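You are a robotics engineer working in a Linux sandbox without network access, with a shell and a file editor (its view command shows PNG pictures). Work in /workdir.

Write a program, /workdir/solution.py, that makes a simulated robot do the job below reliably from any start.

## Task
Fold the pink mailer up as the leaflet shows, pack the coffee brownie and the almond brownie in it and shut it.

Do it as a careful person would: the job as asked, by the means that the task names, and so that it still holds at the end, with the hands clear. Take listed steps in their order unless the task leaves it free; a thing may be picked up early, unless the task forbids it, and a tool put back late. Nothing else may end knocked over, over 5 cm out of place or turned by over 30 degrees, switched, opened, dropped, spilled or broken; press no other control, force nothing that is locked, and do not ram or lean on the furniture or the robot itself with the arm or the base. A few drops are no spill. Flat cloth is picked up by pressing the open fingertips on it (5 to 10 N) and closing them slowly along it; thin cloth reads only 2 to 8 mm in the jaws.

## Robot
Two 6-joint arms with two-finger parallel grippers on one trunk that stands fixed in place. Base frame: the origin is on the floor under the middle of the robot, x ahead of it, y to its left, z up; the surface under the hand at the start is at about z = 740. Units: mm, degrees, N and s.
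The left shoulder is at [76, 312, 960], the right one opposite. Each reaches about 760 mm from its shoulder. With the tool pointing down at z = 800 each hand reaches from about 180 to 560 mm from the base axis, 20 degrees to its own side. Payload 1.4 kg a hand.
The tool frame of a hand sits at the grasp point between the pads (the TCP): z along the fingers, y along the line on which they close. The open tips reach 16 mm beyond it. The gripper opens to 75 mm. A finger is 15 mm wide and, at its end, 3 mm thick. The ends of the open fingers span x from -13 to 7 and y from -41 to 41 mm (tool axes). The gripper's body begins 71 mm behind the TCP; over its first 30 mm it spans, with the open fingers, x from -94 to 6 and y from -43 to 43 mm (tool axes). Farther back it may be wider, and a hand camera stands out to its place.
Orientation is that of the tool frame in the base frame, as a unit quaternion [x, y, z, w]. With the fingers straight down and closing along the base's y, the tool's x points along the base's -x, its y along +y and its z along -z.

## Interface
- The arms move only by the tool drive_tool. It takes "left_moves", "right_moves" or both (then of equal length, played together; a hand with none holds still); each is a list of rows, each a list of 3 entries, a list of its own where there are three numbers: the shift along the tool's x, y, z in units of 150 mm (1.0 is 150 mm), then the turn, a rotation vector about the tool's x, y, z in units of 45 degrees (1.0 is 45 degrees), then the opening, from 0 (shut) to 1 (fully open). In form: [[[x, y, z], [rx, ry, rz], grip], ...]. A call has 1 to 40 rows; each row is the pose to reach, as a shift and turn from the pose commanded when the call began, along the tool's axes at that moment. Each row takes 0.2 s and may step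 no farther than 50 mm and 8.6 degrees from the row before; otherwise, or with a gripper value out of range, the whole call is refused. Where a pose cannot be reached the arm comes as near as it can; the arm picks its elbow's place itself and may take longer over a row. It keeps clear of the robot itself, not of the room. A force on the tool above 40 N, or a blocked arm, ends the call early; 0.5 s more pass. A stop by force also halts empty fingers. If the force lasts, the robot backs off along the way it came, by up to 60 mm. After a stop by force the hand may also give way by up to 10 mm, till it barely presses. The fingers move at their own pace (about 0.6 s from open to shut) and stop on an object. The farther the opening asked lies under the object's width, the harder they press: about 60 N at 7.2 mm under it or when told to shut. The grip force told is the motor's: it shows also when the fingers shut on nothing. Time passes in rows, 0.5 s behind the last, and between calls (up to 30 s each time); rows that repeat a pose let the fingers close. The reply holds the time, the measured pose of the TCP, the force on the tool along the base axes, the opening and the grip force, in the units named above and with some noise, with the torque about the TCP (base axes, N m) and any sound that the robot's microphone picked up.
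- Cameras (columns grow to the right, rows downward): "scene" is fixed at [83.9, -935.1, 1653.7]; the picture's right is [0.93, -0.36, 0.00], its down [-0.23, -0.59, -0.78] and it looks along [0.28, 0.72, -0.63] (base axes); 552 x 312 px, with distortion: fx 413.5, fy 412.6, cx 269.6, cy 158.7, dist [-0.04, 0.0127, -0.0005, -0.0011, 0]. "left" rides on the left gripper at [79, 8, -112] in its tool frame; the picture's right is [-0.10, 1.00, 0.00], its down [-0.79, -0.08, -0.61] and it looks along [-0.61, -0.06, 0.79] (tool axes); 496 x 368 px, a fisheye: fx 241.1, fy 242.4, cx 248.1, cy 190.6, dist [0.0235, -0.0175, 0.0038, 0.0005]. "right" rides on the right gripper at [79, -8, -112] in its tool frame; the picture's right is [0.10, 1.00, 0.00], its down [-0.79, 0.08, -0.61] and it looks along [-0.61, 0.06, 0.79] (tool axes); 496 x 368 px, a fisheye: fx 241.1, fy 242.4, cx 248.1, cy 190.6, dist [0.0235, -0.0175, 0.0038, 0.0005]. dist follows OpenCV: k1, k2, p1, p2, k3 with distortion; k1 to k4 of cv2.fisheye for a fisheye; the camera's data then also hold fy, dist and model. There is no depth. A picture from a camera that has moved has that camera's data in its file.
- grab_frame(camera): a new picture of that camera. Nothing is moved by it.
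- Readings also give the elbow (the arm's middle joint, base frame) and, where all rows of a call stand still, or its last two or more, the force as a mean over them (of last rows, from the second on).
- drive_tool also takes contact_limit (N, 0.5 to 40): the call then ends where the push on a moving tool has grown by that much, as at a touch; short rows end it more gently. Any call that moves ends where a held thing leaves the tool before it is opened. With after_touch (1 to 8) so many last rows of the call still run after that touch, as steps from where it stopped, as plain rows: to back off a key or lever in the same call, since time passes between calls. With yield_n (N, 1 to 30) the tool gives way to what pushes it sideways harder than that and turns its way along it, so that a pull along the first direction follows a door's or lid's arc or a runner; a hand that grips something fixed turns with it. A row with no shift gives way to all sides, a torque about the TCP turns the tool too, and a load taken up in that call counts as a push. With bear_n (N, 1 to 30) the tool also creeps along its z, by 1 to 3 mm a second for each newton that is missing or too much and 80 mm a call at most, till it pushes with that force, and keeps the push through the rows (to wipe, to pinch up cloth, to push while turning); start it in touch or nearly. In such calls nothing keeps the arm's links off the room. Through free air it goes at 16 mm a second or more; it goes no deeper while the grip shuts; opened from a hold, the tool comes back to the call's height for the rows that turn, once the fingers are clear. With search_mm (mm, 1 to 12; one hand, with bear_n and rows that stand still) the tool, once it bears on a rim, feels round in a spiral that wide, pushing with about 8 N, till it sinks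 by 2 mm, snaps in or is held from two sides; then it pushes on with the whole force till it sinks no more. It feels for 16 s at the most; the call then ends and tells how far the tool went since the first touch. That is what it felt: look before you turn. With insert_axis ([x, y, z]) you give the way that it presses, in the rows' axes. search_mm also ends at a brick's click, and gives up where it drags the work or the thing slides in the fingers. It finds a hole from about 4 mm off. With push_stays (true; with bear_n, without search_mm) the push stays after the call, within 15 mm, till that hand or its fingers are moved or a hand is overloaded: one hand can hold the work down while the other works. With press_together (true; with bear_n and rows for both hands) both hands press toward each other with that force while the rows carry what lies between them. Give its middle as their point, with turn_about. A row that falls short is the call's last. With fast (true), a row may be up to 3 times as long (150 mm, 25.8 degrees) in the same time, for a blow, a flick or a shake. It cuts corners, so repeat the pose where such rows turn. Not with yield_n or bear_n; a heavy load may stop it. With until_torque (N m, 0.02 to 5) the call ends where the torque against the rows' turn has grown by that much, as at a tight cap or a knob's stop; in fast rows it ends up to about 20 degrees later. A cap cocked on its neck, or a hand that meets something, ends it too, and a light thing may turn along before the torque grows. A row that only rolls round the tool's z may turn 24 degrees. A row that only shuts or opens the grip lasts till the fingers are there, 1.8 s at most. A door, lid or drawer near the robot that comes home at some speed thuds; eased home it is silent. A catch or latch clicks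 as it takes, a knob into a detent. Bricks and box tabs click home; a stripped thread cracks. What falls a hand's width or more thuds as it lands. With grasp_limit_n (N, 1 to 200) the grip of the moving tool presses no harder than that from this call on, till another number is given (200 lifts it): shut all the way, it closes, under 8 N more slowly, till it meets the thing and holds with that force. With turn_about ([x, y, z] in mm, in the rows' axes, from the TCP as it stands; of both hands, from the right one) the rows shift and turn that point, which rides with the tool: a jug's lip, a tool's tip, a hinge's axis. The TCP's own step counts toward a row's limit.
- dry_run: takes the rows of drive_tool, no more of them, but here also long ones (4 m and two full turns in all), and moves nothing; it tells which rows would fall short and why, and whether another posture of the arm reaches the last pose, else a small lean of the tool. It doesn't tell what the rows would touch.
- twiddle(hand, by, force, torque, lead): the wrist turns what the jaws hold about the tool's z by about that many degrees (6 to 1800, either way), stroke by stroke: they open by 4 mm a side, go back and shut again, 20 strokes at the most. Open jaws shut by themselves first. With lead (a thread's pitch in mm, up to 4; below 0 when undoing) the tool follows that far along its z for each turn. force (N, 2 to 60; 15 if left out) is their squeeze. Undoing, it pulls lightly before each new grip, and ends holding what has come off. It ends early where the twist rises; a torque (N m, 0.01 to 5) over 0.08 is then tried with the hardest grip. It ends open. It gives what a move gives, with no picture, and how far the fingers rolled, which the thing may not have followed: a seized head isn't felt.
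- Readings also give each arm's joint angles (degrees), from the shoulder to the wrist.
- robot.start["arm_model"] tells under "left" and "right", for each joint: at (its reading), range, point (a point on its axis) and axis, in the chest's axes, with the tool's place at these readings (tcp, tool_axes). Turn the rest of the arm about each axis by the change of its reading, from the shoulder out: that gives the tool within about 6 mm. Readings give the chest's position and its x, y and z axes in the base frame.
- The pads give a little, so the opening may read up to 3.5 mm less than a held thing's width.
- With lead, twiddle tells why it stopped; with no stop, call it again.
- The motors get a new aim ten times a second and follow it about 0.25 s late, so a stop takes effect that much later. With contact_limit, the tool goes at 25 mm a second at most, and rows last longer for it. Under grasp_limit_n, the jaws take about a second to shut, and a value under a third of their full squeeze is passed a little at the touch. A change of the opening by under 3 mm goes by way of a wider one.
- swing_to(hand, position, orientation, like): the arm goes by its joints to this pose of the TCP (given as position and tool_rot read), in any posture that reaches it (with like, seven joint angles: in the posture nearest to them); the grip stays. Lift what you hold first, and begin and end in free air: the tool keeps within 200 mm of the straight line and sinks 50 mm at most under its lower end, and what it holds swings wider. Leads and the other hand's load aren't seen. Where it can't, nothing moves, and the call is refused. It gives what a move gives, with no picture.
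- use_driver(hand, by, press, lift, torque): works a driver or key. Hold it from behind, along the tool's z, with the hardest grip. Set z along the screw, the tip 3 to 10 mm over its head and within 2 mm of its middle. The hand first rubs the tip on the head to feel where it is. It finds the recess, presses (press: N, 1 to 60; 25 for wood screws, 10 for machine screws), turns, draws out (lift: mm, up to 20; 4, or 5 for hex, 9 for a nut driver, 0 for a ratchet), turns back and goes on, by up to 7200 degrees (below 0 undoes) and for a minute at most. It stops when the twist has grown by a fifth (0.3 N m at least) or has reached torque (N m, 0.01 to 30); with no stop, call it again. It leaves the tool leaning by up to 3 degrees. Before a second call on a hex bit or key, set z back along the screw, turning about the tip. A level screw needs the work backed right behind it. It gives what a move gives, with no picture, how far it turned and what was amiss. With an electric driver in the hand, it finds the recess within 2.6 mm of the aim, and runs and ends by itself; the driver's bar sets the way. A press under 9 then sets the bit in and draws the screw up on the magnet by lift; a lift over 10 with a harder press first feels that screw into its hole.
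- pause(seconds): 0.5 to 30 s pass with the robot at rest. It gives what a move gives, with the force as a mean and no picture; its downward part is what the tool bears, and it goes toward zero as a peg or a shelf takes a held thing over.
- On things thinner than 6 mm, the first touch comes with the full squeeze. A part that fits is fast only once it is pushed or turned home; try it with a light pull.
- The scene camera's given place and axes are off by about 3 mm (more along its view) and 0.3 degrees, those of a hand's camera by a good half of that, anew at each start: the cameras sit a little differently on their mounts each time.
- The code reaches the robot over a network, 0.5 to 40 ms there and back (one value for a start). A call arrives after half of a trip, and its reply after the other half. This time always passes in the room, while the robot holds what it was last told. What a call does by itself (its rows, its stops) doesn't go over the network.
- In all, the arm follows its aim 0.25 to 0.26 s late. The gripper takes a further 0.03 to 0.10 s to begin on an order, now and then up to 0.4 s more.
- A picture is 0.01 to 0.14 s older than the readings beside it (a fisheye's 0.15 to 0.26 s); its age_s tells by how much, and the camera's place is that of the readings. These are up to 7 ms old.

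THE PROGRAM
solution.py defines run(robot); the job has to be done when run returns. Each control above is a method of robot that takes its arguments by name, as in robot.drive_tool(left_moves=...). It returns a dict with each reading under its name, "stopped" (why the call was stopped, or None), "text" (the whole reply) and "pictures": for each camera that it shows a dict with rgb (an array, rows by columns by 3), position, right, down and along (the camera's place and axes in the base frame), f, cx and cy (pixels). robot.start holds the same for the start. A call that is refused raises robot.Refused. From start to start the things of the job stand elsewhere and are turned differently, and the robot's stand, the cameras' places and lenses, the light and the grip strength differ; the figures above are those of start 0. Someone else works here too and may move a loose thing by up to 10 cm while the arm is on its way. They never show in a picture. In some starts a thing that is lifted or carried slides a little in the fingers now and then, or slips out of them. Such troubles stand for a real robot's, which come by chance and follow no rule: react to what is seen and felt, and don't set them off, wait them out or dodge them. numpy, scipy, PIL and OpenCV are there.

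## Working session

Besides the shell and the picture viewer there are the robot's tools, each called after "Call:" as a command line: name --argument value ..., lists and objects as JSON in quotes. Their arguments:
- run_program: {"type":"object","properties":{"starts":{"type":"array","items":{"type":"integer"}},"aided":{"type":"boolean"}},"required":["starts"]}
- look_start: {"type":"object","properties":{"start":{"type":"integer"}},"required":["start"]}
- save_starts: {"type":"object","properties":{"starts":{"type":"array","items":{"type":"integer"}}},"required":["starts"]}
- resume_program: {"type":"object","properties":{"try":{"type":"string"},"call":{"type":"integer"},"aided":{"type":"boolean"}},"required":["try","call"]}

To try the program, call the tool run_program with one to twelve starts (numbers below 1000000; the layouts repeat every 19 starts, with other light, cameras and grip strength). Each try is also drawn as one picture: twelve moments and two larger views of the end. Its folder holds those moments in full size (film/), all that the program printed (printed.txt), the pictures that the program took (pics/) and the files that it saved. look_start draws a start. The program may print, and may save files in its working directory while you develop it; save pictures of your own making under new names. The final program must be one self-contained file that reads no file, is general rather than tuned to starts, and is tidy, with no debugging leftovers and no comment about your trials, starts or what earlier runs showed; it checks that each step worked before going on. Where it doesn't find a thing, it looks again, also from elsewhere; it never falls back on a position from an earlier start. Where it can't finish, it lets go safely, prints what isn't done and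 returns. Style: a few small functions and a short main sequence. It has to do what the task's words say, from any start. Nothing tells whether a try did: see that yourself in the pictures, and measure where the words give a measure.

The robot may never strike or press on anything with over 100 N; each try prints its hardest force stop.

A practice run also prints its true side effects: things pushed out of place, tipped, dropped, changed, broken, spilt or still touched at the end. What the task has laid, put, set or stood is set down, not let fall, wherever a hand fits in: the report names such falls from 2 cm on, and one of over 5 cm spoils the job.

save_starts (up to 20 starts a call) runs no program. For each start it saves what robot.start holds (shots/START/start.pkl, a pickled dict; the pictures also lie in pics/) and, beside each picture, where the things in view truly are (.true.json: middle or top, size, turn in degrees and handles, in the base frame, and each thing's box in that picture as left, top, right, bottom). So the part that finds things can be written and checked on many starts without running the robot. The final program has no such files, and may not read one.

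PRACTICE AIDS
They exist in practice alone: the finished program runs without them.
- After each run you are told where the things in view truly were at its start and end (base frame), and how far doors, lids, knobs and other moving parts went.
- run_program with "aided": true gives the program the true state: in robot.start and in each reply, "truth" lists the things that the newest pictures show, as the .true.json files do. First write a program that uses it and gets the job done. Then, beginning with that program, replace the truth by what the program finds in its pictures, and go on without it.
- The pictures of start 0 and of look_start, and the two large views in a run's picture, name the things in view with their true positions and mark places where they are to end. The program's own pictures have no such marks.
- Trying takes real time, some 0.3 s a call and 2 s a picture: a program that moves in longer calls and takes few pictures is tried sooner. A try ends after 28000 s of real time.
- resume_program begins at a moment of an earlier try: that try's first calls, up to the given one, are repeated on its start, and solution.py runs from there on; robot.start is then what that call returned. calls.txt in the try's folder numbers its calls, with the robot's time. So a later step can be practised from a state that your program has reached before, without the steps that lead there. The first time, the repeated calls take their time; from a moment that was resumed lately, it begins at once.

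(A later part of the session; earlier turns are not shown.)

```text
truly, parts that move: pink mailer left front ear turns from 90 (shut) to 0 (open) degrees: -0 at the start, -12.7 to 168.9 on the way, 89.5 at the end; pink mailer left outer wall turns from 90 (shut) to 0 (open) degrees: 0 at the start, -0.1 to 90.7 on the way, 89.5 at the end; pink mailer right wall top turns from 90 (shut) to 0 (open) degrees: 0 at the start, -1.6 to 86.3 on the way, 86.1 at the end; pink mailer right outer wall turns from 90 (shut) to 0 (open) degrees: 0 at the start, -0.2 to 90.6 on the way, 89.5 at the end; pink mailer front wall turns from 90 (shut) to 0 (open) degrees: 0 at the start, 0 to 141.1 on the way, 84.6 at the end; pink mailer right inner wall turns from 90 (shut) to 0 (open) degrees: 0 at the start, 0 to 112.4 on the way, 93.3 at the end; pink mailer left wall top turns from 90 (shut) to 0 (open) degrees: 0 at the start, -1.6 to 89.9 on the way, 89.4 at the end; pink mailer right front ear turns from 90 (shut) to 0 (open) degrees: -0 at the start, -12.7 to 172 on the way, 89.5 at the end

start 80: the program ran to its end; ended at 1507 s after 679 calls; force stops 0; side effects: none; picture: runs/057_start80/film.png
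truly, at the start (base frame, mm): pink mailer middle [408.0, -47.0, 741.0], turned -69.0 degrees; coffee brownie middle [520.0, 332.0, 750.0], turned -178.0 degrees; pink mailer inside top [412.0, -46.0, 743.0], turned -69.0 degrees; almond brownie middle [397.0, -311.0, 750.0], turned -173.0 degrees; pink mailer right front ear middle [366.0, -194.0, 741.0], turned to -0.0 degrees (shut 90.0, open 0.0); pink mailer right inner wall middle [479.0, -233.0, 741.0], turned to 0.0 degrees (shut 90.0, open 0.0); pink mailer left inner wall middle [337.0, 139.0, 741.0], turned to 0.0 degrees (shut 90.0, open 0.0); pink mailer right wall top middle [467.0, -201.0, 741.0], turned to 0.0 degrees (shut 90.0, open 0.0)
truly, at the end (base frame, mm): pink mailer middle [460.0, -34.0, 741.0], turned -76.0 degrees; pink mailer left wall top middle [437.0, 58.0, 805.0], turned to 87.8 degrees (shut 90.0, open 0.0); pink mailer right wall top middle [484.0, -126.0, 805.0], turned to 78.8 degrees (shut 90.0, open 0.0); pink mailer left lid wing middle [440.0, 51.0, 782.0], turned to 89.0 degrees (shut 90.0, open 0.0); pink mailer right front ear middle [448.0, -135.0, 774.0], turned to 89.5 degrees (shut 90.0, open 0.0); pink mailer left outer wall middle [436.0, 61.0, 773.0], turned to 89.5 degrees (shut 90.0, open 0.0); pink mailer left inner wall middle [438.0, 55.0, 774.0], turned to 91.6 degrees (shut 90.0, open 0.0); pink mailer right lid wing middle [483.0, -118.0, 782.0], turned to 89.0 degrees (shut 90.0, open 0.0); pink mailer tuck flap middle [378.0, -55.0, 806.0], turned to -1.2 degrees (shut 90.0, open 0.0); pink mailer right inner wall middle [483.0, -123.0, 775.0], turned to 100.4 degrees (shut 90.0, open 0.0); pink mailer right outer wall middle [484.0, -130.0, 773.0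], turned to 89.6 degrees (shut 90.0, open 0.0); pink mailer lid middle [463.0, -33.0, 805.0], turned to 90.6 degrees (shut 90.0, open 0.0); pink mailer front wall middle [398.0, -50.0, 773.0], turned to 84.3 degrees (shut 90.0, open 0.0); pink mailer back wall middle [520.0, -19.0, 773.0], turned to 88.9 degrees (shut 90.0, open 0.0); leaflet middle [816.0, -17.0, 873.0], turned -91.0 degrees
truly, parts that move: pink mailer right front ear turns from 90 (shut) to 0 (open) degrees: -0 at the start, -10 to 172 on the way, 89.5 at the end; pink mailer right inner wall turns from 90 (shut) to 0 (open) degrees: 0 at the start, 0 to 119.8 on the way, 100.4 at the end; pink mailer left inner wall turns from 90 (shut) to 0 (open) degrees: 0 at the start, 0 to 116.2 on the way, 91.6 at the end; pink mailer right wall top turns from 90 (shut) to 0 (open) degrees: 0 at the start, -1.7 to 82.6 on the way, 78.8 at the end; pink mailer left wall top turns from 90 (shut) to 0 (open) degrees: 0 at the start, -1.3 to 91.4 on the way, 87.8 at the end; pink mailer left outer wall turns from 90 (shut) to 0 (open) degrees: 0 at the start, -0.1 to 90.9 on the way, 89.5 at the end; pink mailer left back ear turns from 90 (shut) to 0 (open) degrees: 0 at the start, -1.3 to 172 on the way, 89.5 at the end; pink mailer left lid wing turns from 90 (shut) to 0 (open) degrees: 0 at the start, 0 to 91.6 on the way, 89 at the end
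NotDone('the lid is not shut with its tuck inside')

start 81: the program ran to its end; ended at 1235 s after 567 calls; force stops 1, the hardest at 40 N; side effects: none; picture: runs/057_start81/film.png
truly, at the start (base frame, mm): pink mailer middle [449.0, 18.0, 741.0], turned 162.0 degrees; coffee brownie middle [590.0, 251.0, 750.0], turned -153.0 degrees; pink mailer inside top [448.0, 15.0, 743.0], turned 162.0 degrees; almond brownie middle [445.0, -410.0, 750.0], turned 100.0 degrees; pink mailer right lid wing middle [286.0, -123.0, 741.0], turned to 0.0 degrees (shut 90.0, open 0.0); pink mailer lid middle [391.0, -157.0, 741.0], turned to -0.0 degrees (shut 90.0, open 0.0); pink mailer tuck flap middle [364.0, -240.0, 741.0], turned to -0.0 degrees (shut 90.0, open 0.0); pink mailer right back ear middle [304.0, -30.0, 741.0], turned to 0.0 degrees (shut 90.0, open 0.0); pink mailer back wall middle [420.0, -70.0, 741.0], turned to -0.0 degrees (shut 90.0, open 0.0); pink mailer left lid wing middle [496.0, -192.0, 741.0], turned to 0.0 degrees (shut 90.0, open 0.0); pink mailer right outer wall middle [326.0, 59.0, 741.0], turned to -0.0 degrees (shut 90.0, open 0.0); pink mailer right wall top middle [293.0, 70.0, 741.0], turned to 0.0 degrees (shut 90.0, open 0.0); pink mailer right inner wall middle [260.0, 81.0, 741.0], turned to -0.0 degrees (shut 90.0, open 0.0); pink mailer left back ear middle [537.0, -107.0, 741.0], turned to 0.0 degrees (shut 90.0, open 0.0); pink mailer right front ear middle [362.0, 144.0, 741.0], turned to -0.0 degrees (shut 90.0, open 0.0); pink mailer left outer wall middle [573.0, -23.0, 741.0], turned to 0.0 degrees (shut 90.0, open 0.0)
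truly, at the end (base frame, mm): pink mailer middle [448.0, -20.0, 741.0], turned -92.0 degrees; pink mailer left wall top middle [452.0, 75.0, 805.0], turned to 90.0 degrees (shut 90.0, open 0.0); pink mailer right wall top middle [444.0, -115.0, 805.0], turned to 81.3 degrees (shut 90.0, open 0.0); pink mailer left front ear middle [415.0, 76.0, 774.0], turned to 89.5 degrees (shut 90.0, open 0.0); pink mailer left lid wing middle [456.0, 67.0, 779.0], turned to 89.0 degrees (shut 90.0, open 0.0); pink mailer left outer wall middle [452.0, 78.0, 773.0], turned to 89.5 degrees (shut 90.0, open 0.0); pink mailer left inner wall middle [452.0, 71.0, 774.0], turned to 89.3 degrees (shut 90.0, open 0.0); pink mailer right front ear middle [407.0, -114.0, 774.0], turned to 89.5 degrees (shut 90.0, open 0.0); pink mailer right lid wing middle [449.0, -108.0, 779.0], turned to 88.9 degrees (shut 90.0, open 0.0); pink mailer right outer wall middle [444.0, -119.0, 773.0], turned to 89.6 degrees (shut 90.0, open 0.0); pink mailer right inner wall middle [444.0, -111.0, 775.0], turned to 98.2 degrees (shut 90.0, open 0.0); pink mailer lid middle [452.0, -20.0, 802.0], turned to 94.8 degrees (shut 90.0, open 0.0); pink mailer tuck flap middle [394.0, -18.0, 772.0], turned to 89.3 degrees (shut 90.0, open 0.0); pink mailer front wall middle [384.0, -18.0, 773.0], turned to 84.6 degrees (shut 90.0, open 0.0); pink mailer back wall middle [511.0, -23.0, 773.0], turned to 87.4 degrees (shut 90.0, open 0.0)
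truly, parts that move: pink mailer right lid wing turns from 90 (shut) to 0 (open) degrees: 0 at the start, -3.6 to 93.1 on the way, 88.9 at the end; pink mailer lid turns from 90 (shut) to 0 (open) degrees: -0 at the start, -14.6 to 94.9 on the way, 94.8 at the end; pink mailer tuck flap turns from 90 (shut) to 0 (open) degrees: -0 at the start, -2.3 to 151.8 on the way, 89.3 at the end; pink mailer right back ear turns from 90 (shut) to 0 (open) degrees: 0 at the start, -45.2 to 171.3 on the way, 89.5 at the end; pink mailer back wall turns from 90 (shut) to 0 (open) degrees: -0 at the start, -0 to 137 on the way, 87.4 at the end; pink mailer left lid wing turns from 90 (shut) to 0 (open) degrees: 0 at the start, 0 to 92.2 on the way, 89 at the end; pink mailer right outer wall turns from 90 (shut) to 0 (open) degrees: -0 at the start, -1.3 to 90.5 on the way, 89.6 at the end; pink mailer right wall top turns from 90 (shut) to 0 (open) degrees: 0 at the start, -1.8 to 81.9 on the way, 81.3 at the end

start 82: the program ran to its end; ended at 1471 s after 637 calls; force stops 0; side effects: none; picture: runs/057_start82/film.png
truly, at the start (base frame, mm): pink mailer middle [459.0, 5.0, 741.0], turned -90.0 degrees; coffee brownie middle [455.0, 380.0, 750.0], turned -159.0 degrees; pink mailer inside top [463.0, 5.0, 743.0], turned -90.0 degrees; almond brownie middle [607.0, -328.0, 750.0], turned -67.0 degrees; pink mailer left front ear middle [368.0, 128.0, 741.0], turned to -0.0 degrees (shut 90.0, open 0.0); pink mailer front wall middle [366.0, 6.0, 741.0], turned to 0.0 degrees (shut 90.0, open 0.0); pink mailer left outer wall middle [459.0, 135.0, 741.0], turned to 0.0 degrees (shut 90.0, open 0.0); pink mailer left wall top middle [460.0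, 170.0, 741.0], turned to 0.0 degrees (shut 90.0, open 0.0); pink mailer left inner wall middle [460.0, 204.0, 741.0], turned to 0.0 degrees (shut 90.0, open 0.0); pink mailer left back ear middle [551.0, 127.0, 741.0], turned to 0.0 degrees (shut 90.0, open 0.0); pink mailer right front ear middle [366.0, -117.0, 741.0], turned to -0.0 degrees (shut 90.0, open 0.0); pink mailer back wall middle [552.0, 5.0, 741.0], turned to -0.0 degrees (shut 90.0, open 0.0); pink mailer right outer wall middle [458.0, -125.0, 741.0], turned to 0.0 degrees (shut 90.0, open 0.0); pink mailer right wall top middle [458.0, -160.0, 741.0], turned to 0.0 degrees (shut 90.0, open 0.0); pink mailer left lid wing middle [645.0, 115.0, 741.0], turned to 0.0 degrees (shut 90.0, open 0.0); pink mailer right back ear middle [550.0, -118.0, 741.0], turned to 0.0 degrees (shut 90.0, open 0.0)
truly, at the end (base frame, mm): pink mailer middle [490.0, -14.0, 741.0], turned -72.0 degrees; coffee brownie middle [468.0, -14.0, 753.0], turned 108.0 degrees; pink mailer inside top [494.0, -13.0, 743.0], turned -72.0 degrees; almond brownie middle [524.0, -3.0, 753.0], turned 108.0 degrees; pink mailer left lid wing middle [470.0, 96.0, 842.0], turned to -5.2 degrees (shut 90.0, open 0.0); pink mailer right lid wing middle [539.0, -114.0, 842.0], turned to -5.2 degrees (shut 90.0, open 0.0); pink mailer left wall top middle [461.0, 77.0, 804.0], turned to 93.7 degrees (shut 90.0, open 0.0); pink mailer tuck flap middle [444.0, -29.0, 850.0], turned to 93.8 degrees (shut 90.0, open 0.0); pink mailer right wall top middle [520.0, -104.0, 804.0], turned to 93.1 degrees (shut 90.0, open 0.0); pink mailer left outer wall middle [460.0, 80.0, 773.0], turned to 89.6 degrees (shut 90.0, open 0.0); pink mailer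 right front ear middle [485.0, -116.0, 774.0], turned to 89.5 degrees (shut 90.0, open 0.0); pink mailer left inner wall middle [462.0, 73.0, 773.0], turned to 85.6 degrees (shut 90.0, open 0.0); pink mailer lid middle [504.0, -9.0, 839.0], turned to 56.4 degrees (shut 90.0, open 0.0); pink mailer right outer wall middle [521.0, -108.0, 773.0], turned to 89.5 degrees (shut 90.0, open 0.0); pink mailer front wall middle [429.0, -34.0, 773.0], turned to 85.1 degrees (shut 90.0, open 0.0); pink mailer back wall middle [550.0, 6.0, 773.0], turned to 88.0 degrees (shut 90.0, open 0.0)
truly, parts that move: pink mailer left front ear turns from 90 (shut) to 0 (open) degrees: -0 at the start, -13.4 to 170.6 on the way, 89.5 at the end; pink mailer front wall turns from 90 (shut) to 0 (open) degrees: 0 at the start, -0.8 to 141.5 on the way, 85.1 at the end; pink mailer left outer wall turns from 90 (shut) to 0 (open) degrees: 0 at the start, -0.4 to 90.5 on the way, 89.6 at the end; pink mailer left wall top turns from 90 (shut) to 0 (open) degrees: 0 at the start, -1.8 to 95.8 on the way, 93.7 at the end; pink mailer left inner wall turns from 90 (shut) to 0 (open) degrees: 0 at the start, 0 to 126.6 on the way, 85.6 at the end; pink mailer left back ear turns from 90 (shut) to 0 (open) degrees: 0 at the start, -1.4 to 164.1 on the way, 89.5 at the end; pink mailer right front ear turns from 90 (shut) to 0 (open) degrees: -0 at the start, -13.4 to 172 on the way, 89.5 at the end; pink mailer back wall turns from 90 (shut) to 0 (open) degrees: -0 at the start, -0 to 136.6 on the way, 88 at the end
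NotDone('the lid is not shut with its tuck inside')

start 83: the program ran to its end; ended at 1079 s after 497 calls; force stops 1, the hardest at 40 N; side effects: none; picture: runs/057_start83/film.png
truly, at the start (base frame, mm): pink mailer middle [331.0, 7.0, 741.0], turned -101.0 degrees; coffee brownie middle [500.0, 230.0, 750.0], turned -65.0 degrees; pink mailer inside top [335.0, 6.0, 743.0], turned -101.0 degrees; almond brownie middle [292.0, -304.0, 750.0], turned -6.0 degrees; pink mailer right outer wall middle [307.0, -120.0, 741.0], turned to 0.0 degrees (shut 90.0, open 0.0); pink mailer right wall top middle [300.0, -155.0, 741.0], turned to 0.0 degrees (shut 90.0, open 0.0); pink mailer right inner wall middle [294.0, -188.0, 741.0], turned to 0.0 degrees (shut 90.0, open 0.0); pink mailer right back ear middle [398.0, -130.0, 741.0], turned to 0.0 degrees (shut 90.0, open 0.0); pink mailer right front ear middle [218.0, -96.0, 741.0], turned to -0.0 degrees (shut 90.0, open 0.0); pink mailer back wall middle [423.0, -10.0, 741.0], turned to -0.0 degrees (shut 90.0, open 0.0); pink mailer front wall middle [240.0, 25.0, 741.0], turned to 0.0 degrees (shut 90.0, open 0.0); pink mailer right lid wing middle [493.0, -136.0, 741.0], turned to 0.0 degrees (shut 90.0, open 0.0); pink mailer lid middle [513.0, -28.0, 741.0], turned to -0.0 degrees (shut 90.0, open 0.0); pink mailer left outer wall middle [356.0, 135.0, 741.0], turned to 0.0 degrees (shut 90.0, open 0.0); pink mailer left back ear middle [444.0, 110.0, 741.0], turned to 0.0 degrees (shut 90.0, open 0.0); pink mailer left front ear middle [264.0, 145.0, 741.0], turned to -0.0 degrees (shut 90.0, open 0.0)
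truly, at the end (base frame, mm): pink mailer left wall top middle [436.0, 83.0, 805.0], turned to 87.4 degrees (shut 90.0, open 0.0); pink mailer right wall top middle [430.0, -107.0, 805.0], turned to 80.5 degrees (shut 90.0, open 0.0); pink mailer left lid wing middle [438.0, 75.0, 779.0], turned to 89.0 degrees (shut 90.0, open 0.0); pink mailer left outer wall middle [436.0, 86.0, 773.0], turned to 89.5 degrees (shut 90.0, open 0.0); pink mailer left inner wall middle [436.0, 79.0, 774.0], turned to 92.0 degrees (shut 90.0, open 0.0); pink mailer right lid wing middle [432.0, -100.0, 779.0], turned to 88.5 degrees (shut 90.0, open 0.0); pink mailer right outer wall middle [430.0, -110.0, 773.0], turned to 89.6 degrees (shut 90.0, open 0.0); pink mailer right inner wall middle [430.0, -104.0, 775.0], turned to 99.3 degrees (shut 90.0, open 0.0); pink mailer lid middle [435.0, -12.0, 802.0], turned to 92.6 degrees (shut 90.0, open 0.0); pink mailer tuck flap middle [378.0, -10.0, 772.0], turned to 92.8 degrees (shut 90.0, open 0.0); pink mailer front wall middle [368.0, -10.0, 773.0], turned to 84.4 degrees (shut 90.0, open 0.0); pink mailer back wall middle [495.0, -14.0, 773.0], turned to 89.7 degrees (shut 90.0, open 0.0); leaflet middle [736.0, 12.0, 873.0], turned -93.0 degrees
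truly, parts that move: pink mailer right outer wall turns from 90 (shut) to 0 (open) degrees: 0 at the start, -0.1 to 90.6 on the way, 89.6 at the end; pink mailer right wall top turns from 90 (shut) to 0 (open) degrees: 0 at the start, -1.5 to 81.2 on the way, 80.5 at the end; pink mailer right inner wall turns from 90 (shut) to 0 (open) degrees: 0 at the start, 0 to 139.6 on the way, 99.3 at the end; pink mailer right back ear turns from 90 (shut) to 0 (open) degrees: 0 at the start, -1.9 to 170.9 on the way, 89.6 at the end; pink mailer right front ear turns from 90 (shut) to 0 (open) degrees: -0 at the start, -6 to 168.8 on the way, 89.5 at the end; pink mailer back wall turns from 90 (shut) to 0 (open) degrees: -0 at the start, -0 to 136.1 on the way, 89.7 at the end; pink mailer front wall turns from 90 (shut) to 0 (open) degrees: 0 at the start, 0 to 137.9 on the way, 84.4 at the end; pink mailer right lid wing turns from 90 (shut) to 0 (open) degrees: 0 at the start, -3 to 93.9 on the way, 88.5 at the end

start 84: the program ran to its end; ended at 1098 s after 496 calls; force stops 0; side effects: none; picture: runs/057_start84/film.png
truly, at the start (base frame, mm): pink mailer middle [425.0, 100.0, 741.0], turned -96.0 degrees; coffee brownie middle [547.0, 496.0, 750.0], turned -178.0 degrees; pink mailer inside top [428.0, 100.0, 743.0], turned -96.0 degrees; almond brownie middle [453.0, -261.0, 750.0], turned 38.0 degrees; pink mailer right front ear middle [321.0, -12.0, 741.0], turned to -0.0 degrees (shut 90.0, open 0.0); pink mailer right wall top middle [407.0, -64.0, 741.0], turned to 0.0 degrees (shut 90.0, open 0.0); pink mailer right inner wall middle [404.0, -98.0, 741.0], turned to 0.0 degrees (shut 90.0, open 0.0); pink mailer right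 outer wall middle [411.0, -29.0, 741.0], turned to 0.0 degrees (shut 90.0, open 0.0); pink mailer front wall middle [332.0, 110.0, 741.0], turned to 0.0 degrees (shut 90.0, open 0.0); pink mailer right back ear middle [503.0, -31.0, 741.0], turned to 0.0 degrees (shut 90.0, open 0.0); pink mailer back wall middle [517.0, 90.0, 741.0], turned to -0.0 degrees (shut 90.0, open 0.0); pink mailer right lid wing middle [598.0, -29.0, 741.0], turned to 0.0 degrees (shut 90.0, open 0.0); pink mailer left front ear middle [346.0, 231.0, 741.0], turned to -0.0 degrees (shut 90.0, open 0.0); pink mailer left outer wall middle [438.0, 229.0, 741.0], turned to 0.0 degrees (shut 90.0, open 0.0); pink mailer lid middle [608.0, 81.0, 741.0], turned to -0.0 degrees (shut 90.0, open 0.0); pink mailer left inner wall middle [445.0, 298.0, 741.0], turned to 0.0 degrees (shut 90.0, open 0.0)
truly, at the end (base frame, mm): pink mailer middle [457.0, -9.0, 741.0], turned -93.0 degrees; pink mailer right wall top middle [452.0, -104.0, 805.0], turned to 86.4 degrees (shut 90.0, open 0.0); pink mailer left wall top middle [462.0, 87.0, 805.0], turned to 89.8 degrees (shut 90.0, open 0.0); pink mailer left front ear middle [425.0, 88.0, 774.0], turned to 89.5 degrees (shut 90.0, open 0.0); pink mailer right front ear middle [415.0, -102.0, 774.0], turned to 89.5 degrees (shut 90.0, open 0.0); pink mailer left lid wing middle [467.0, 78.0, 779.0], turned to 89.0 degrees (shut 90.0, open 0.0); pink mailer right lid wing middle [458.0, -96.0, 779.0], turned to 88.9 degrees (shut 90.0, open 0.0); pink mailer left outer wall middle [462.0, 90.0, 773.0], turned to 89.5 degrees (shut 90.0, open 0.0); pink mailer right outer wall middle [451.0, -107.0, 773.0], turned to 89.5 degrees (shut 90.0, open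 0.0); pink mailer left inner wall middle [462.0, 83.0, 774.0], turned to 89.5 degrees (shut 90.0, open 0.0); pink mailer right inner wall middle [452.0, -100.0, 774.0], turned to 93.2 degrees (shut 90.0, open 0.0); pink mailer lid middle [463.0, -9.0, 802.0], turned to 96.0 degrees (shut 90.0, open 0.0); pink mailer front wall middle [392.0, -5.0, 773.0], turned to 84.5 degrees (shut 90.0, open 0.0); pink mailer tuck flap middle [403.0, -6.0, 772.0], turned to 87.7 degrees (shut 90.0, open 0.0); pink mailer back wall middle [520.0, -12.0, 773.0], turned to 86.1 degrees (shut 90.0, open 0.0); leaflet middle [844.0, 140.0, 873.0], turned -91.0 degrees
truly, parts that move: pink mailer right front ear turns from 90 (shut) to 0 (open) degrees: -0 at the start, -12.8 to 172 on the way, 89.5 at the end; pink mailer right wall top turns from 90 (shut) to 0 (open) degrees: 0 at the start, -1.2 to 87.3 on the way, 86.4 at the end; pink mailer right inner wall turns from 90 (shut) to 0 (open) degrees: 0 at the start, 0 to 138 on the way, 93.2 at the end; pink mailer right outer wall turns from 90 (shut) to 0 (open) degrees: 0 at the start, -0.1 to 90.5 on the way, 89.5 at the end; pink mailer front wall turns from 90 (shut) to 0 (open) degrees: 0 at the start, 0 to 141.2 on the way, 84.5 at the end; pink mailer right back ear turns from 90 (shut) to 0 (open) degrees: 0 at the start, -2.5 to 172 on the way, 89.5 at the end; pink mailer back wall turns from 90 (shut) to 0 (open) degrees: -0 at the start, -0 to 136.8 on the way, 86.1 at the end; pink mailer right lid wing turns from 90 (shut) to 0 (open) degrees: 0 at the start, -2.9 to 95 on the way, 88.9 at the end

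start 86: the program ran to its end; ended at 1366 s after 607 calls; force stops 0; side effects: none; picture: runs/057_start86/film.png
truly, at the start (base frame, mm): pink mailer middle [333.0, 102.0, 741.0], turned -88.0 degrees; coffee brownie middle [358.0, 381.0, 750.0], turned 171.0 degrees; pink mailer inside top [337.0, 102.0, 743.0], turned -88.0 degrees; almond brownie middle [562.0, -213.0, 750.0], turned 58.0 degrees; pink mailer left wall top middle [328.0, 267.0, 741.0], turned to 0.0 degrees (shut 90.0, open 0.0); pink mailer left outer wall middle [329.0, 232.0, 741.0], turned to 0.0 degrees (shut 90.0, open 0.0); pink mailer left inner wall middle [327.0, 301.0, 741.0], turned to 0.0 degrees (shut 90.0, open 0.0); pink mailer left front ear middle [237.0, 222.0, 741.0], turned to -0.0 degrees (shut 90.0, open 0.0); pink mailer left back ear middle [421.0, 227.0, 741.0], turned to 0.0 degrees (shut 90.0, open 0.0); pink mailer front wall middle [240.0, 99.0, 741.0], turned to 0.0 degrees (shut 90.0, open 0.0); pink mailer back wall middle [426.0, 105.0, 741.0], turned to -0.0 degrees (shut 90.0, open 0.0); pink mailer left lid wing middle [515.0, 218.0, 741.0], turned to 0.0 degrees (shut 90.0, open 0.0); pink mailer lid middle [517.0, 108.0, 741.0], turned to -0.0 degrees (shut 90.0, open 0.0); pink mailer right front ear middle [245.0, -23.0, 741.0], turned to -0.0 degrees (shut 90.0, open 0.0); pink mailer right outer wall middle [337.0, -28.0, 741.0], turned to 0.0 degrees (shut 90.0, open 0.0); pink mailer right back ear middle [428.0, -17.0, 741.0], turned to 0.0 degrees (shut 90.0, open 0.0)
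truly, at the end (base frame, mm): pink mailer middle [446.0, 2.0, 741.0], turned -71.0 degrees; coffee brownie middle [422.0, 1.0, 753.0], turned 109.0 degrees; pink mailer inside top [450.0, 3.0, 743.0], turned -71.0 degrees; almond brownie middle [480.0, 3.0, 753.0], turned 108.0 degrees; pink mailer left lid wing middle [426.0, 112.0, 842.0], turned to -5.2 degrees (shut 90.0, open 0.0); pink mailer right lid wing middle [500.0, -96.0, 842.0], turned to -5.1 degrees (shut 90.0, open 0.0); pink mailer left wall top middle [414.0, 92.0, 804.0], turned to 93.4 degrees (shut 90.0, open 0.0); pink mailer right wall top middle [478.0, -88.0, 804.0], turned to 93.3 degrees (shut 90.0, open 0.0); pink mailer tuck flap middle [405.0, -13.0, 850.0], turned to 99.3 degrees (shut 90.0, open 0.0); pink mailer lid middle [462.0, 8.0, 840.0], turned to 57.4 degrees (shut 90.0, open 0.0); pink mailer left back ear middle [448.0, 104.0, 773.0], turned to 89.5 degrees (shut 90.0, open 0.0); pink mailer left outer wall middle [413.0, 95.0, 773.0], turned to 89.5 degrees (shut 90.0, open 0.0); pink mailer right front ear middle [443.0, -100.0, 774.0], turned to 89.5 degrees (shut 90.0, open 0.0); pink mailer left inner wall middle [416.0, 88.0, 773.0], turned to 86.0 degrees (shut 90.0, open 0.0); pink mailer right outer wall middle [479.0, -91.0, 773.0], turned to 89.5 degrees (shut 90.0, open 0.0); pink mailer front wall middle [385.0, -19.0, 773.0], turned to 85.0 degrees (shut 90.0, open 0.0)
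truly, parts that move: pink mailer left wall top turns from 90 (shut) to 0 (open) degrees: 0 at the start, -2 to 96.3 on the way, 93.4 at the end; pink mailer left outer wall turns from 90 (shut) to 0 (open) degrees: 0 at the start, -0.7 to 91.1 on the way, 89.5 at the end; pink mailer left inner wall turns from 90 (shut) to 0 (open) degrees: 0 at the start, 0 to 111.6 on the way, 86 at the end; pink mailer left front ear turns from 90 (shut) to 0 (open) degrees: -0 at the start, -9.7 to 172 on the way, 89.5 at the end; pink mailer left back ear turns from 90 (shut) to 0 (open) degrees: 0 at the start, -1.3 to 167.2 on the way, 89.5 at the end; pink mailer front wall turns from 90 (shut) to 0 (open) degrees: 0 at the start, 0 to 139.7 on the way, 85 at the end; pink mailer back wall turns from 90 (shut) to 0 (open) degrees: -0 at the start, -0 to 136.1 on the way, 86.1 at the end; pink mailer left lid wing turns from 90 (shut) to 0 (open) degrees: 0 at the start, -29.7 to 93.9 on the way, -5.2 at the end
NotDone('the lid is not shut with its tuck inside')
```

```bash
cd /workdir/runs; for s in 69 72 80 82 86; do echo "=== $s"; sed -n '/checkpoint shut_lid/,$p' 057_start$s/log.txt | awk '/ fit /{k=$1; if(k!=p && l) print l; if(k!=p||$3>b){b=$3; l=$1" "$2" "$3" "$5" "$7" "$8" "$9" "$12" "$18}; p=k; next} {if(l) print l; l=""; p=""; print}' | sed 's/the held thing left the tool; the commanded pose is now the measured one/unheld/' | cut -c1-150 | head -34; done
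```

```text
=== 69
== checkpoint shut_lid call 467 t=1013.7
   . coffee area 4960
#472 fit 0.98 (450,-16,-93) B=84 Lid=-2 Rfe=90 Rr=90 Li=90
#475 gripped 2.3 2.3:  | l tip(-105,69,129) off(2,1,-1) F(-1,0,0) g2 | r tip(105,73,132) off(-3,4,3) F(1,-1,0) g2
#476 lowered:  | l tip(-85,3,101) off(2,1,3) F(0,-1,-1) g2 | r tip(87,3,101) off(1,0,1) F(0,1,-1) g2
#477 left the wing:  | r tip(220,-72,129) off(1,3,0) F(1,-2,2) g30
#482 on tuck: 
#483 left the wing:  | l tip(-223,-65,132) off(-4,10,2) F(0,-2,1) g30
#487 propped:  | l tip(-86,-38,61) off(-4,-2,-2) F(2,1,-13) g0
#494 bend 100 [0.  3.7 1.7]:  | r tip(12,-2,139) off(2,16,22) F(-2,1,-11) g62
  #495 STOPPED stopped in row 4 (right hand): unheld @ fold_tuck:15<close_lid:11<shut_lid:9
#496 tuck folded:  | r tip(10,14,126) off(0,14,15) F(-1,0,-7) g39
#497 unpropped:  | l tip(-167,-28,99) off(-2,8,3) F(0,-1,0) g0
#498 steered 3.2:  | l tip(-168,-34,100) off(-2,3,4) F(2,0,-2) g0 | r tip(10,17,130) off(-2,31,58) F(-5,6,-18) g39
#499 steered 4.7: 
#500 steered 6.2:  | r tip(10,16,127) off(0,31,54) F(-5,4,-20) g39
#501 steered 7.7:  | r tip(12,15,124) off(2,30,50) F(-4,4,-20) g39
#509 fit 0.92 (386,-32,-90) B=88 Lid=90 Tk=88 Rw=89 Lw=89
#514 fit 0.94 (385,-33,-90) B=88 Lid=90 Tk=88 Rw=89 Lw=89
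#520 lid pressed 6:  | r tip(11,-40,64) off(1,1,1) F(0,0,-7) g0
#526 fit 0.92 (412,-23,-91) B=87 Lid=28 Tk=44 Rw=46 Lw=40
#531 fit 0.94 (412,-22,-90) B=88 Lid=26 Tk=42 Rw=55 Lw=39
#535 gripped 2.6 2.3:  | l tip(-106,27,120) off(-2,4,3) F(0,-1,0) g3 | r tip(100,22,115) off(0,2,0) F(2,-4,3) g2
#536 lowered:  | l tip(-65,4,117) off(22,2,18) F(-3,1,-3) g6 | r tip(103,12,113) off(14,11,21) F(-3,-1,-5) g2
#537 left the wing:  | l tip(-75,4,118) off(12,2,19) F(0,4,-5) g3 | r tip(222,-73,130) off(3,2,0) F(-1,0,0) g30
#542 on tuck:  | l tip(-100,6,117) off(-14,4,19) F(4,6,-7) g2
#543 left the wing:  | l tip(-221,-65,134) off(-2,10,4) F(-1,-3,1) g30 | r tip(0,-21,158) off(-10,-4,-7) F(2,0,2) g75
#549 propped:  | l tip(-101,-50,51) off(-18,-11,-11) F(11,4,-16) g0 | r tip(18,-22,152) off(8,-5,-13) F(0,-1,3) g75
#553 bend 100 [ 0.  -0.3 -3.8]:  | r tip(19,-21,115) off(9,-2,-2) F(-1,0,-1) g61
#554 tuck folded:  | r tip(18,-13,89) off(9,-14,-23) F(0,-1,4) g24
#555 unpropped:  | l tip(-169,-44,92) off(-3,-4,-2) F(2,1,-1) g0
#556 steered 3.2:  | l tip(-169,-47,92) off(-2,-7,-2) F(2,2,-1) g0 | r tip(19,-30,53) off(8,-16,-19) F(-1,3,-2) g24
#557 pressed:  | r tip(13,-55,58) off(4,-3,-7) F(0,0,-4) g72
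#558 lid free:  | r tip(3,-50,131) off(-6,2,7) F(1,0,-2) g72
=== 72
== checkpoint shut_lid call 459 t=1015.3
   . coffee area 5460
#464 fit 0.97 (461,-21,-93) B=86 Lid=-3 Rfe=90 Rr=90 Li=90
#469 gripped 2.5 2.3:  | l tip(-105,67,130) off(2,1,0) F(0,0,0) g2 | r tip(106,69,130) off(-1,2,1) F(0,0,0) g2
#470 lowered:  | l tip(-86,4,103) off(0,1,4) F(0,0,-1) g2 | r tip(86,2,98) off(0,0,-1) F(0,0,-1) g2
#471 left the wing:  | r tip(223,-64,134) off(3,11,4) F(0,-2,1) g30
#473 on tuck: 
#474 left the wing:  | l tip(-220,-70,131) off(-1,5,1) F(0,-1,1) g31
#477 propped:  | l tip(-86,-38,60) off(-3,-3,-1) F(1,1,-13) g0
#484 bend 100 [ 0.   1.9 -0.1]:  | r tip(10,-6,124) off(0,13,7) F(0,0,-5) g60
  #485 STOPPED stopped in row 4 (right hand): unheld @ fold_tuck:15<close_lid:11<shut_lid:9
#486 tuck folded:  | r tip(9,12,127) off(-1,11,16) F(-1,0,-7) g38
#487 unpropped:  | l tip(-165,-30,98) off(1,6,5) F(0,-1,-1) g0
#488 steered 3.2:  | l tip(-165,-34,99) off(1,2,5) F(0,0,-1) g0
#489 steered 4.7: 
#490 steered 6.2:  | r tip(8,18,132) off(-2,34,58) F(-4,4,-20) g39
#491 steered 7.7:  | r tip(9,18,130) off(-1,33,56) F(-4,4,-21) g39
#499 fit 0.95 (407,-29,-94) B=88 Lid=90 Tk=88 Rw=89 Lw=89
#505 lid pressed 6:  | r tip(9,-42,64) off(-1,0,1) F(0,0,-6) g0
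#511 fit 0.93 (436,37,-95) B=88 Lid=24 Tk=53 Rw=89 Lw=50
#516 fit 0.93 (437,37,-96) B=88 Lid=25 Tk=50 Rw=52 Lw=50
#521 gripped 2.3 2.3:  | l tip(-104,25,119) off(-1,3,2) F(0,-1,0) g2 | r tip(104,20,113) off(3,-2,-5) F(0,0,1) g2
  #522 STOPPED stopped in row 32 (left hand): unheld @ fold_wings:14<close_lid:5<shut_lid:9
#523 lowered:  | l tip(-89,-5,79) off(-1,-4,-10) F(0,0,1) g0 | r tip(94,-2,83) off(7,-6,-16) F(-1,1,1) g0
#524 left the wing:  | r tip(220,-71,127) off(0,4,-3) F(4,-5,6) g30
#528 on tuck:  | r tip(11,-21,156) off(1,-2,-3) F(0,0,0) g72
#529 left the wing:  | l tip(-222,-63,132) off(-3,11,2) F(-1,-3,3) g30
#534 propped:  | l tip(-87,-45,55) off(-6,-5,-7) F(2,1,-11) g0 | r tip(11,-22,153) off(1,-3,-5) F(0,0,1) g72
#538 bend 100 [ 0.  -1.3 -3.8]:  | r tip(10,-18,116) off(0,1,-2) F(0,0,0) g60
#539 tuck folded:  | r tip(14,-9,97) off(5,-10,-14) F(0,0,0) g28
#540 unpropped:  | l tip(-164,-36,93) off(0,4,-2) F(-1,-1,1) g0 | r tip(14,-8,97) off(5,-9,-14) F(0,0,0) g25
#541 steered 3.2:  | l tip(-164,-41,95) off(0,0,0) F(0,0,0) g0 | r tip(14,-16,73) off(3,-2,1) F(-1,2,-4) g24
#542 pressed:  | r tip(14,-53,51) off(5,-1,-15) F(0,0,-2) g72
#543 lid free:  | r tip(3,-48,127) off(-6,4,2) F(1,0,0) g72
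=== 80
== checkpoint shut_lid call 485 t=1071.7
   . coffee area 4972
#490 fit 0.97 (449,0,-94) B=85 Lid=-2 Rfe=90 Rr=90 Li=90
#494 gripped 2.3 2.6:  | l tip(-107,69,129) off(0,3,0) F(0,-1,0) g2 | r tip(104,72,135) off(-4,6,5) F(1,-1,0) g3
#495 lowered:  | l tip(-86,4,97) off(-1,0,-3) F(0,-2,1) g2 | r tip(86,4,105) off(1,1,6) F(-1,1,-2) g2
#496 left the wing:  | r tip(223,-61,136) off(3,15,7) F(0,-3,1) g30
#499 on tuck: 
#500 left the wing:  | l tip(-220,-63,133) off(-1,12,4) F(-1,-2,1) g30
#503 propped:  | l tip(-86,-37,62) off(-3,-3,-1) F(2,1,-13) g0
  #510 STOPPED stopped in row 3 (right hand): unheld @ fold_tuck:9<close_lid:11<shut_lid:9
#511 bend 100 [ 0.   2.6 -1.2]:  | r tip(9,-12,127) off(-1,6,10) F(-1,0,-6) g61
  #512 STOPPED stopped in row 8 (right hand): unheld @ fold_tuck:15<close_lid:11<shut_lid:9
#513 tuck folded:  | r tip(8,6,127) off(-2,5,16) F(-1,1,-8) g37
#514 unpropped:  | l tip(-166,-30,99) off(0,5,5) F(1,-1,-1) g0
#515 steered 3.2:  | l tip(-166,-33,99) off(-1,3,4) F(1,0,-1) g0 | r tip(7,-14,86) off(-4,0,13) F(-2,5,-9) g37
#516 steered 4.7:  | r tip(8,-21,70) off(-2,-6,-3) F(0,3,-6) g34
#517 pressed:  | r tip(7,-40,66) off(-2,12,0) F(0,-2,-7) g72
#518 lid free:  | r tip(5,-50,122) off(-5,3,-1) F(1,0,1) g72
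#524 fit 0.97 (455,-6,-93) B=86 Lid=70 Tk=92 Rw=89 Lw=89
#530 lid raised:  | r tip(58,-22,135) off(0,-1,1) F(0,0,0) g0
#537 fit 0.88 (470,1,-87) B=86 Lid=55 Tk=92 Rw=89 Lw=89
#541 on tuck:  | r tip(12,-22,125) off(4,-5,-4) F(0,0,0) g54
#546 propped:  | l tip(-83,-32,61) off(-4,-2,-1) F(2,1,-13) g0
#547 bend 100 [ 0.  -0.7 -1.3]:  | r tip(12,-15,113) off(1,4,-8) F(0,1,-1) g53
#548 tuck folded:  | l tip(-82,-31,59) off(-3,-1,-3) F(1,0,-12) g0 | r tip(17,-18,102) off(7,-19,-11) F(-1,3,-3) g34
#549 unpropped:  | l tip(-165,-23,97) off(-3,8,4) F(1,-1,-1) g0
#550 steered 3.2:  | l tip(-166,-28,98) off(-3,3,4) F(2,0,-2) g0 | r tip(17,-25,60) off(6,-11,-13) F(-1,4,-4) g34
#551 pressed:  | r tip(14,-43,66) off(6,9,1) F(-1,-1,-7) g73
#552 lid free:  | r tip(10,-51,122) off(1,1,-1) F(0,0,0) g72
#558 fit 0.97 (472,-18,-87) B=86 Lid=75 Tk=91 Rw=89 Lw=89
#561 lid pressed 6:  | r tip(12,-47,60) off(3,-6,-3) F(0,1,-5) g0
#567 fit 0.92 (472,-19,-87) B=85 Lid=90 Tk=2 Rw=89 Lw=89
#572 fit 0.91 (472,-19,-86) B=83 Lid=92 Tk=-5 Rw=89 Lw=89
#576 lid raised:  | r tip(61,-24,147) off(0,-5,-7) F(0,1,1) g0
=== 82
== checkpoint shut_lid call 464 t=1056.2
   . coffee area 5192
#469 fit 0.97 (448,-13,-93) B=86 Lid=-4 Rfe=90 Rr=90 Li=90
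#473 gripped 2.4 2.4:  | l tip(-105,69,132) off(2,2,1) F(0,0,0) g2 | r tip(105,71,132) off(-3,3,3) F(0,0,0) g2
#474 lowered:  | l tip(-85,3,103) off(0,0,4) F(0,1,-2) g2 | r tip(86,3,102) off(0,0,2) F(0,1,-1) g2
#475 left the wing:  | r tip(222,-65,134) off(3,10,5) F(0,-1,0) g30
#477 on tuck: 
  #478 t=1092.4 ["left hand out of reach, approached as far as the arm can: row 1 (row 1: the arm can't take that pose from this posture; short by 0.0
#480 left the wing:  | l tip(-222,-66,132) off(-2,9,2) F(-1,-3,2) g30
#484 propped:  | l tip(-84,-40,61) off(-1,-5,-2) F(1,1,-12) g0
#491 bend 100 [0.  4.7 2.4]:  | r tip(11,6,138) off(1,24,21) F(-1,0,-11) g62
#492 tuck folded:  | r tip(9,12,127) off(0,11,16) F(-1,0,-7) g54
#493 unpropped:  | l tip(-166,-25,101) off(0,11,7) F(0,-2,-1) g0
#494 steered 3.2:  | l tip(-167,-31,101) off(-1,5,8) F(1,0,-2) g0 | r tip(10,18,122) off(-1,32,49) F(-3,0,-13) g53
#495 steered 4.7:  | r tip(10,17,121) off(0,32,48) F(-3,0,-14) g53
#496 steered 6.2:  | r tip(11,15,119) off(1,30,46) F(-3,0,-16) g53
#497 steered 7.7:  | r tip(11,11,117) off(1,27,44) F(-3,2,-18) g53
#505 fit 0.92 (410,-37,-82) B=88 Lid=25 Tk=61 Rw=89 Lw=89
#510 fit 0.91 (411,-39,-82) B=88 Lid=26 Tk=59 Rw=89 Lw=46
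#514 gripped 0.0 0.0:  | l tip(-102,24,117) off(1,1,1) F(-1,-2,1) g0 | r tip(87,17,113) off(-1,1,-2) F(1,-4,3) g0
#521 fit 0.93 (436,-40,-84) B=90 Lid=21 Tk=70 Rw=72 Lw=87
#526 fit 0.92 (436,-41,-84) B=90 Lid=21 Tk=70 Rw=72 Lw=87
#528 on tuck:  | r tip(12,-21,141) off(3,-2,-1) F(0,0,0) g65
#531 propped:  | l tip(-84,-49,59) off(-3,-3,-2) F(2,1,-13) g0
  #533 STOPPED stopped in row 3 (right hand): unheld @ fold_tuck:9<close_lid:11<shut_lid:9
#534 bend 100 [ 0.   2.6 -0.4]:  | r tip(10,8,125) off(1,27,6) F(-1,-1,-5) g57
  #535 STOPPED stopped in row 16 (right hand): unheld @ fold_tuck:15<close_lid:11<shut_lid:9
#536 tuck folded:  | r tip(12,9,115) off(3,8,4) F(-1,-1,-3) g24
#537 unpropped:  | l tip(-169,-39,92) off(-3,8,-1) F(1,-1,0) g0
#538 steered 3.2:  | l tip(-170,-44,92) off(-4,3,-1) F(2,0,-1) g0 | r tip(11,-14,75) off(0,0,2) F(0,1,-5) g24
#539 pressed:  | r tip(10,-35,69) off(0,16,3) F(-1,-2,-8) g72
#540 lid free:  | r tip(8,-43,128) off(-2,8,4) F(0,-1,-1) g72
#546 fit 0.94 (421,-45,-85) B=87 Lid=38 Tk=96 Rw=89 Lw=89
#552 lid raised:  | r tip(59,-25,134) off(-1,-5,-1) F(0,1,0) g0
=== 86
== checkpoint shut_lid call 434 t=961.4
   . coffee area 5324
#439 fit 0.98 (456,0,-91) B=84 Lid=-4 Rfe=90 Rr=90 Li=90
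#443 gripped 2.4 2.4:  | l tip(-104,71,131) off(3,2,1) F(-1,0,0) g2 | r tip(104,72,130) off(-3,3,1) F(1,0,0) g2
#444 lowered:  | l tip(-85,3,102) off(0,0,2) F(0,1,-1) g2 | r tip(86,2,101) off(1,-1,2) F(0,2,-2) g2
#445 left the wing:  | r tip(219,-71,131) off(1,5,2) F(0,-1,0) g30
#447 on tuck: 
#448 left the wing:  | l tip(-223,-63,133) off(-4,13,4) F(-1,-4,2) g30
#451 propped:  | l tip(-86,-38,60) off(-3,-3,-3) F(2,1,-12) g0
#458 bend 100 [0.  4.1 2.4]:  | r tip(12,4,136) off(2,22,18) F(-1,1,-10) g62
#459 tuck folded:  | r tip(11,13,122) off(1,12,10) F(-1,-1,-5) g51
#460 unpropped:  | l tip(-166,-29,97) off(-1,8,3) F(0,-2,0) g0
#461 steered 3.2:  | l tip(-167,-33,98) off(-1,3,4) F(1,0,-1) g0 | r tip(13,19,127) off(1,32,54) F(-4,2,-15) g46
#462 steered 4.7: 
#463 steered 6.2:  | r tip(13,18,125) off(3,33,52) F(-4,1,-17) g46
#464 steered 7.7: 
#472 fit 0.94 (414,-28,-81) B=87 Lid=23 Tk=68 Rw=89 Lw=89
#474 on tuck:  | r tip(12,-10,146) off(3,9,2) F(-1,-1,-1) g67
#477 propped:  | l tip(-84,-40,58) off(-4,0,-3) F(2,0,-12) g0
  #478 STOPPED stopped in row 3 (right hand): unheld @ fold_tuck:9<close_lid:11<shut_lid:9
#480 bend 100 [ 0.   2.5 -1.7]:  | r tip(9,6,128) off(0,26,9) F(-1,-2,-5) g58
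  #481 STOPPED stopped in row 16 (right hand): unheld @ fold_tuck:15<close_lid:11<shut_lid:9
#482 tuck folded:  | r tip(10,19,124) off(0,18,13) F(-1,-2,-5) g24
#483 unpropped:  | l tip(-163,-32,93) off(1,9,0) F(-2,-2,2) g0 | r tip(9,17,123) off(-1,16,11) F(0,-1,-5) g24
#484 steered 3.2:  | l tip(-164,-37,92) off(0,4,0) F(0,-1,0) g0 | r tip(8,16,123) off(-3,29,49) F(-3,7,-18) g30
  #485 STOPPED stopped in row 3 (right hand): unheld @ steer_tuck:6<close_lid:12<shut_lid:9
#486 steered 4.7:  | l tip(-165,-37,96) off(-1,5,4) F(2,0,-2) g0 | r tip(10,-11,82) off(0,5,9) F(-1,2,-8) g25
#487 steered 6.2:  | r tip(11,-17,71) off(1,-1,-2) F(0,0,-6) g25
#488 pressed:  | r tip(7,-35,78) off(-1,17,12) F(-1,-2,-12) g73
#489 lid free:  | r tip(6,-44,127) off(-3,8,3) F(0,-1,-1) g72
#495 fit 0.95 (390,-32,-84) B=88 Lid=36 Tk=100 Rw=89 Lw=89
#498 on tuck:  | r tip(13,-17,119) off(3,-4,-6) F(0,0,1) g48
#502 propped:  | l tip(-85,-51,58) off(-3,-2,-3) F(2,0,-12) g0
#502 bend 100 [0. 0. 0.]: 
```

```bash
cd /workdir/runs; for s in 71 78 79 81 83 84; do echo "=== $s"; sed -n '/checkpoint shut_lid/,$p' 057_start$s/log.txt | grep -E "lowered|propped|bend 100|tuck folded|pressed" | grep -v unprop | cut -c1-140; done
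```

```text
=== 71
#491 lowered:  | l tip(-85,3,101) off(1,1,3) F(0,0,-1) g2 | r tip(86,2,100) off(1,-1,1) F(0,1,-1) g2
#500 propped:  | l tip(-85,-38,61) off(-3,-2,-1) F(1,1,-13) g0
#507 bend 100 [ 0.   0.9 -0.2]:  | r tip(13,-17,119) off(3,1,2) F(-1,2,-4) g61
#509 tuck folded:  | r tip(13,1,116) off(3,0,5) F(-1,1,-5) g24
#512 pressed:  | r tip(10,-38,65) off(0,15,0) F(0,-2,-6) g72
#525 lid pressed 6:  | r tip(11,-43,61) off(1,-1,-2) F(0,0,-5) g0
=== 78
#419 lowered:  | l tip(-85,2,100) off(0,0,1) F(0,1,-1) g2 | r tip(84,3,100) off(-2,0,1) F(0,1,-1) g2
#427 propped:  | l tip(-86,-38,60) off(-4,-3,-4) F(1,1,-12) g0
#434 bend 100 [ 0.   0.8 -0.3]:  | r tip(10,-17,119) off(0,1,2) F(0,2,-4) g61
#436 tuck folded:  | r tip(10,1,117) off(0,1,6) F(0,1,-5) g24
#439 pressed:  | r tip(8,-35,67) off(-1,16,1) F(0,-2,-7) g72
#449 lid pressed 6:  | r tip(11,-42,63) off(1,0,0) F(0,0,-6) g0
=== 79
#436 lowered:  | l tip(-85,3,103) off(0,0,3) F(0,2,-2) g2 | r tip(87,4,105) off(1,2,6) F(-1,0,-2) g2
#447 propped:  | l tip(-88,-38,60) off(-4,-5,-4) F(2,1,-12) g0
#455 bend 100 [0.  0.9 0.3]:  | r tip(13,-15,116) off(3,3,-1) F(0,2,-4) g61
#458 tuck folded:  | r tip(13,1,115) off(3,0,4) F(-1,1,-5) g24
#461 pressed:  | r tip(12,-38,67) off(4,14,1) F(-1,-2,-7) g72
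#471 lid pressed 6:  | r tip(11,-42,63) off(1,0,0) F(0,0,-6) g0
=== 81
#529 lowered:  | l tip(-86,3,101) off(-1,1,2) F(0,0,-1) g2 | r tip(85,3,100) off(-1,0,1) F(0,0,-1) g2
#539 propped:  | l tip(-85,-40,61) off(-2,-5,-1) F(1,1,-13) g0
#546 bend 100 [0.  1.2 0.1]:  | r tip(11,-17,121) off(1,1,4) F(0,2,-5) g59
#548 tuck folded:  | r tip(10,0,118) off(1,0,7) F(-1,1,-6) g24
#551 pressed:  | r tip(8,-40,65) off(-1,12,-1) F(0,-2,-6) g72
#561 lid pressed 6:  | r tip(12,-44,60) off(2,-2,-3) F(0,0,-5) g0
=== 83
#459 lowered:  | l tip(-85,2,100) off(1,-1,1) F(0,1,-1) g2 | r tip(86,4,102) off(1,1,3) F(0,1,-2) g2
#469 propped:  | l tip(-88,-38,60) off(-3,-5,-3) F(2,1,-13) g0
#476 bend 100 [ 0.  -0.  -0.2]:  | r tip(10,-18,117) off(0,1,0) F(0,2,-3) g65
#478 tuck folded:  | r tip(10,2,114) off(0,1,3) F(0,0,-4) g24
#481 pressed:  | r tip(8,-38,67) off(0,14,1) F(0,-2,-7) g72
#491 lid pressed 6:  | r tip(11,-43,62) off(1,-1,-1) F(0,0,-6) g0
=== 84
#433 lowered:  | l tip(-85,5,101) off(0,2,2) F(0,-2,0) g2 | r tip(85,5,103) off(0,2,4) F(0,-1,-1) g2
#443 propped:  | l tip(-85,-40,61) off(-3,-5,-3) F(1,1,-12) g0
#450 bend 100 [ 0.   1.8 -0.9]:  | r tip(8,-7,125) off(-2,11,8) F(0,0,-5) g60
#451 tuck folded:  | r tip(7,12,126) off(-2,11,15) F(-1,0,-7) g38
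#470 propped:  | l tip(-82,-34,60) off(-3,-4,-2) F(2,1,-13) g0
#475 bend 100 [0.  1.2 0.1]:  | r tip(11,-19,125) off(1,0,8) F(0,2,-6) g62
#477 tuck folded:  | r tip(11,3,119) off(1,3,8) F(-1,1,-6) g24
#480 pressed:  | r tip(9,-38,66) off(0,14,1) F(0,-2,-7) g72
#490 lid pressed 6:  | r tip(12,-44,62) off(2,-2,-1) F(0,0,-6) g0
```

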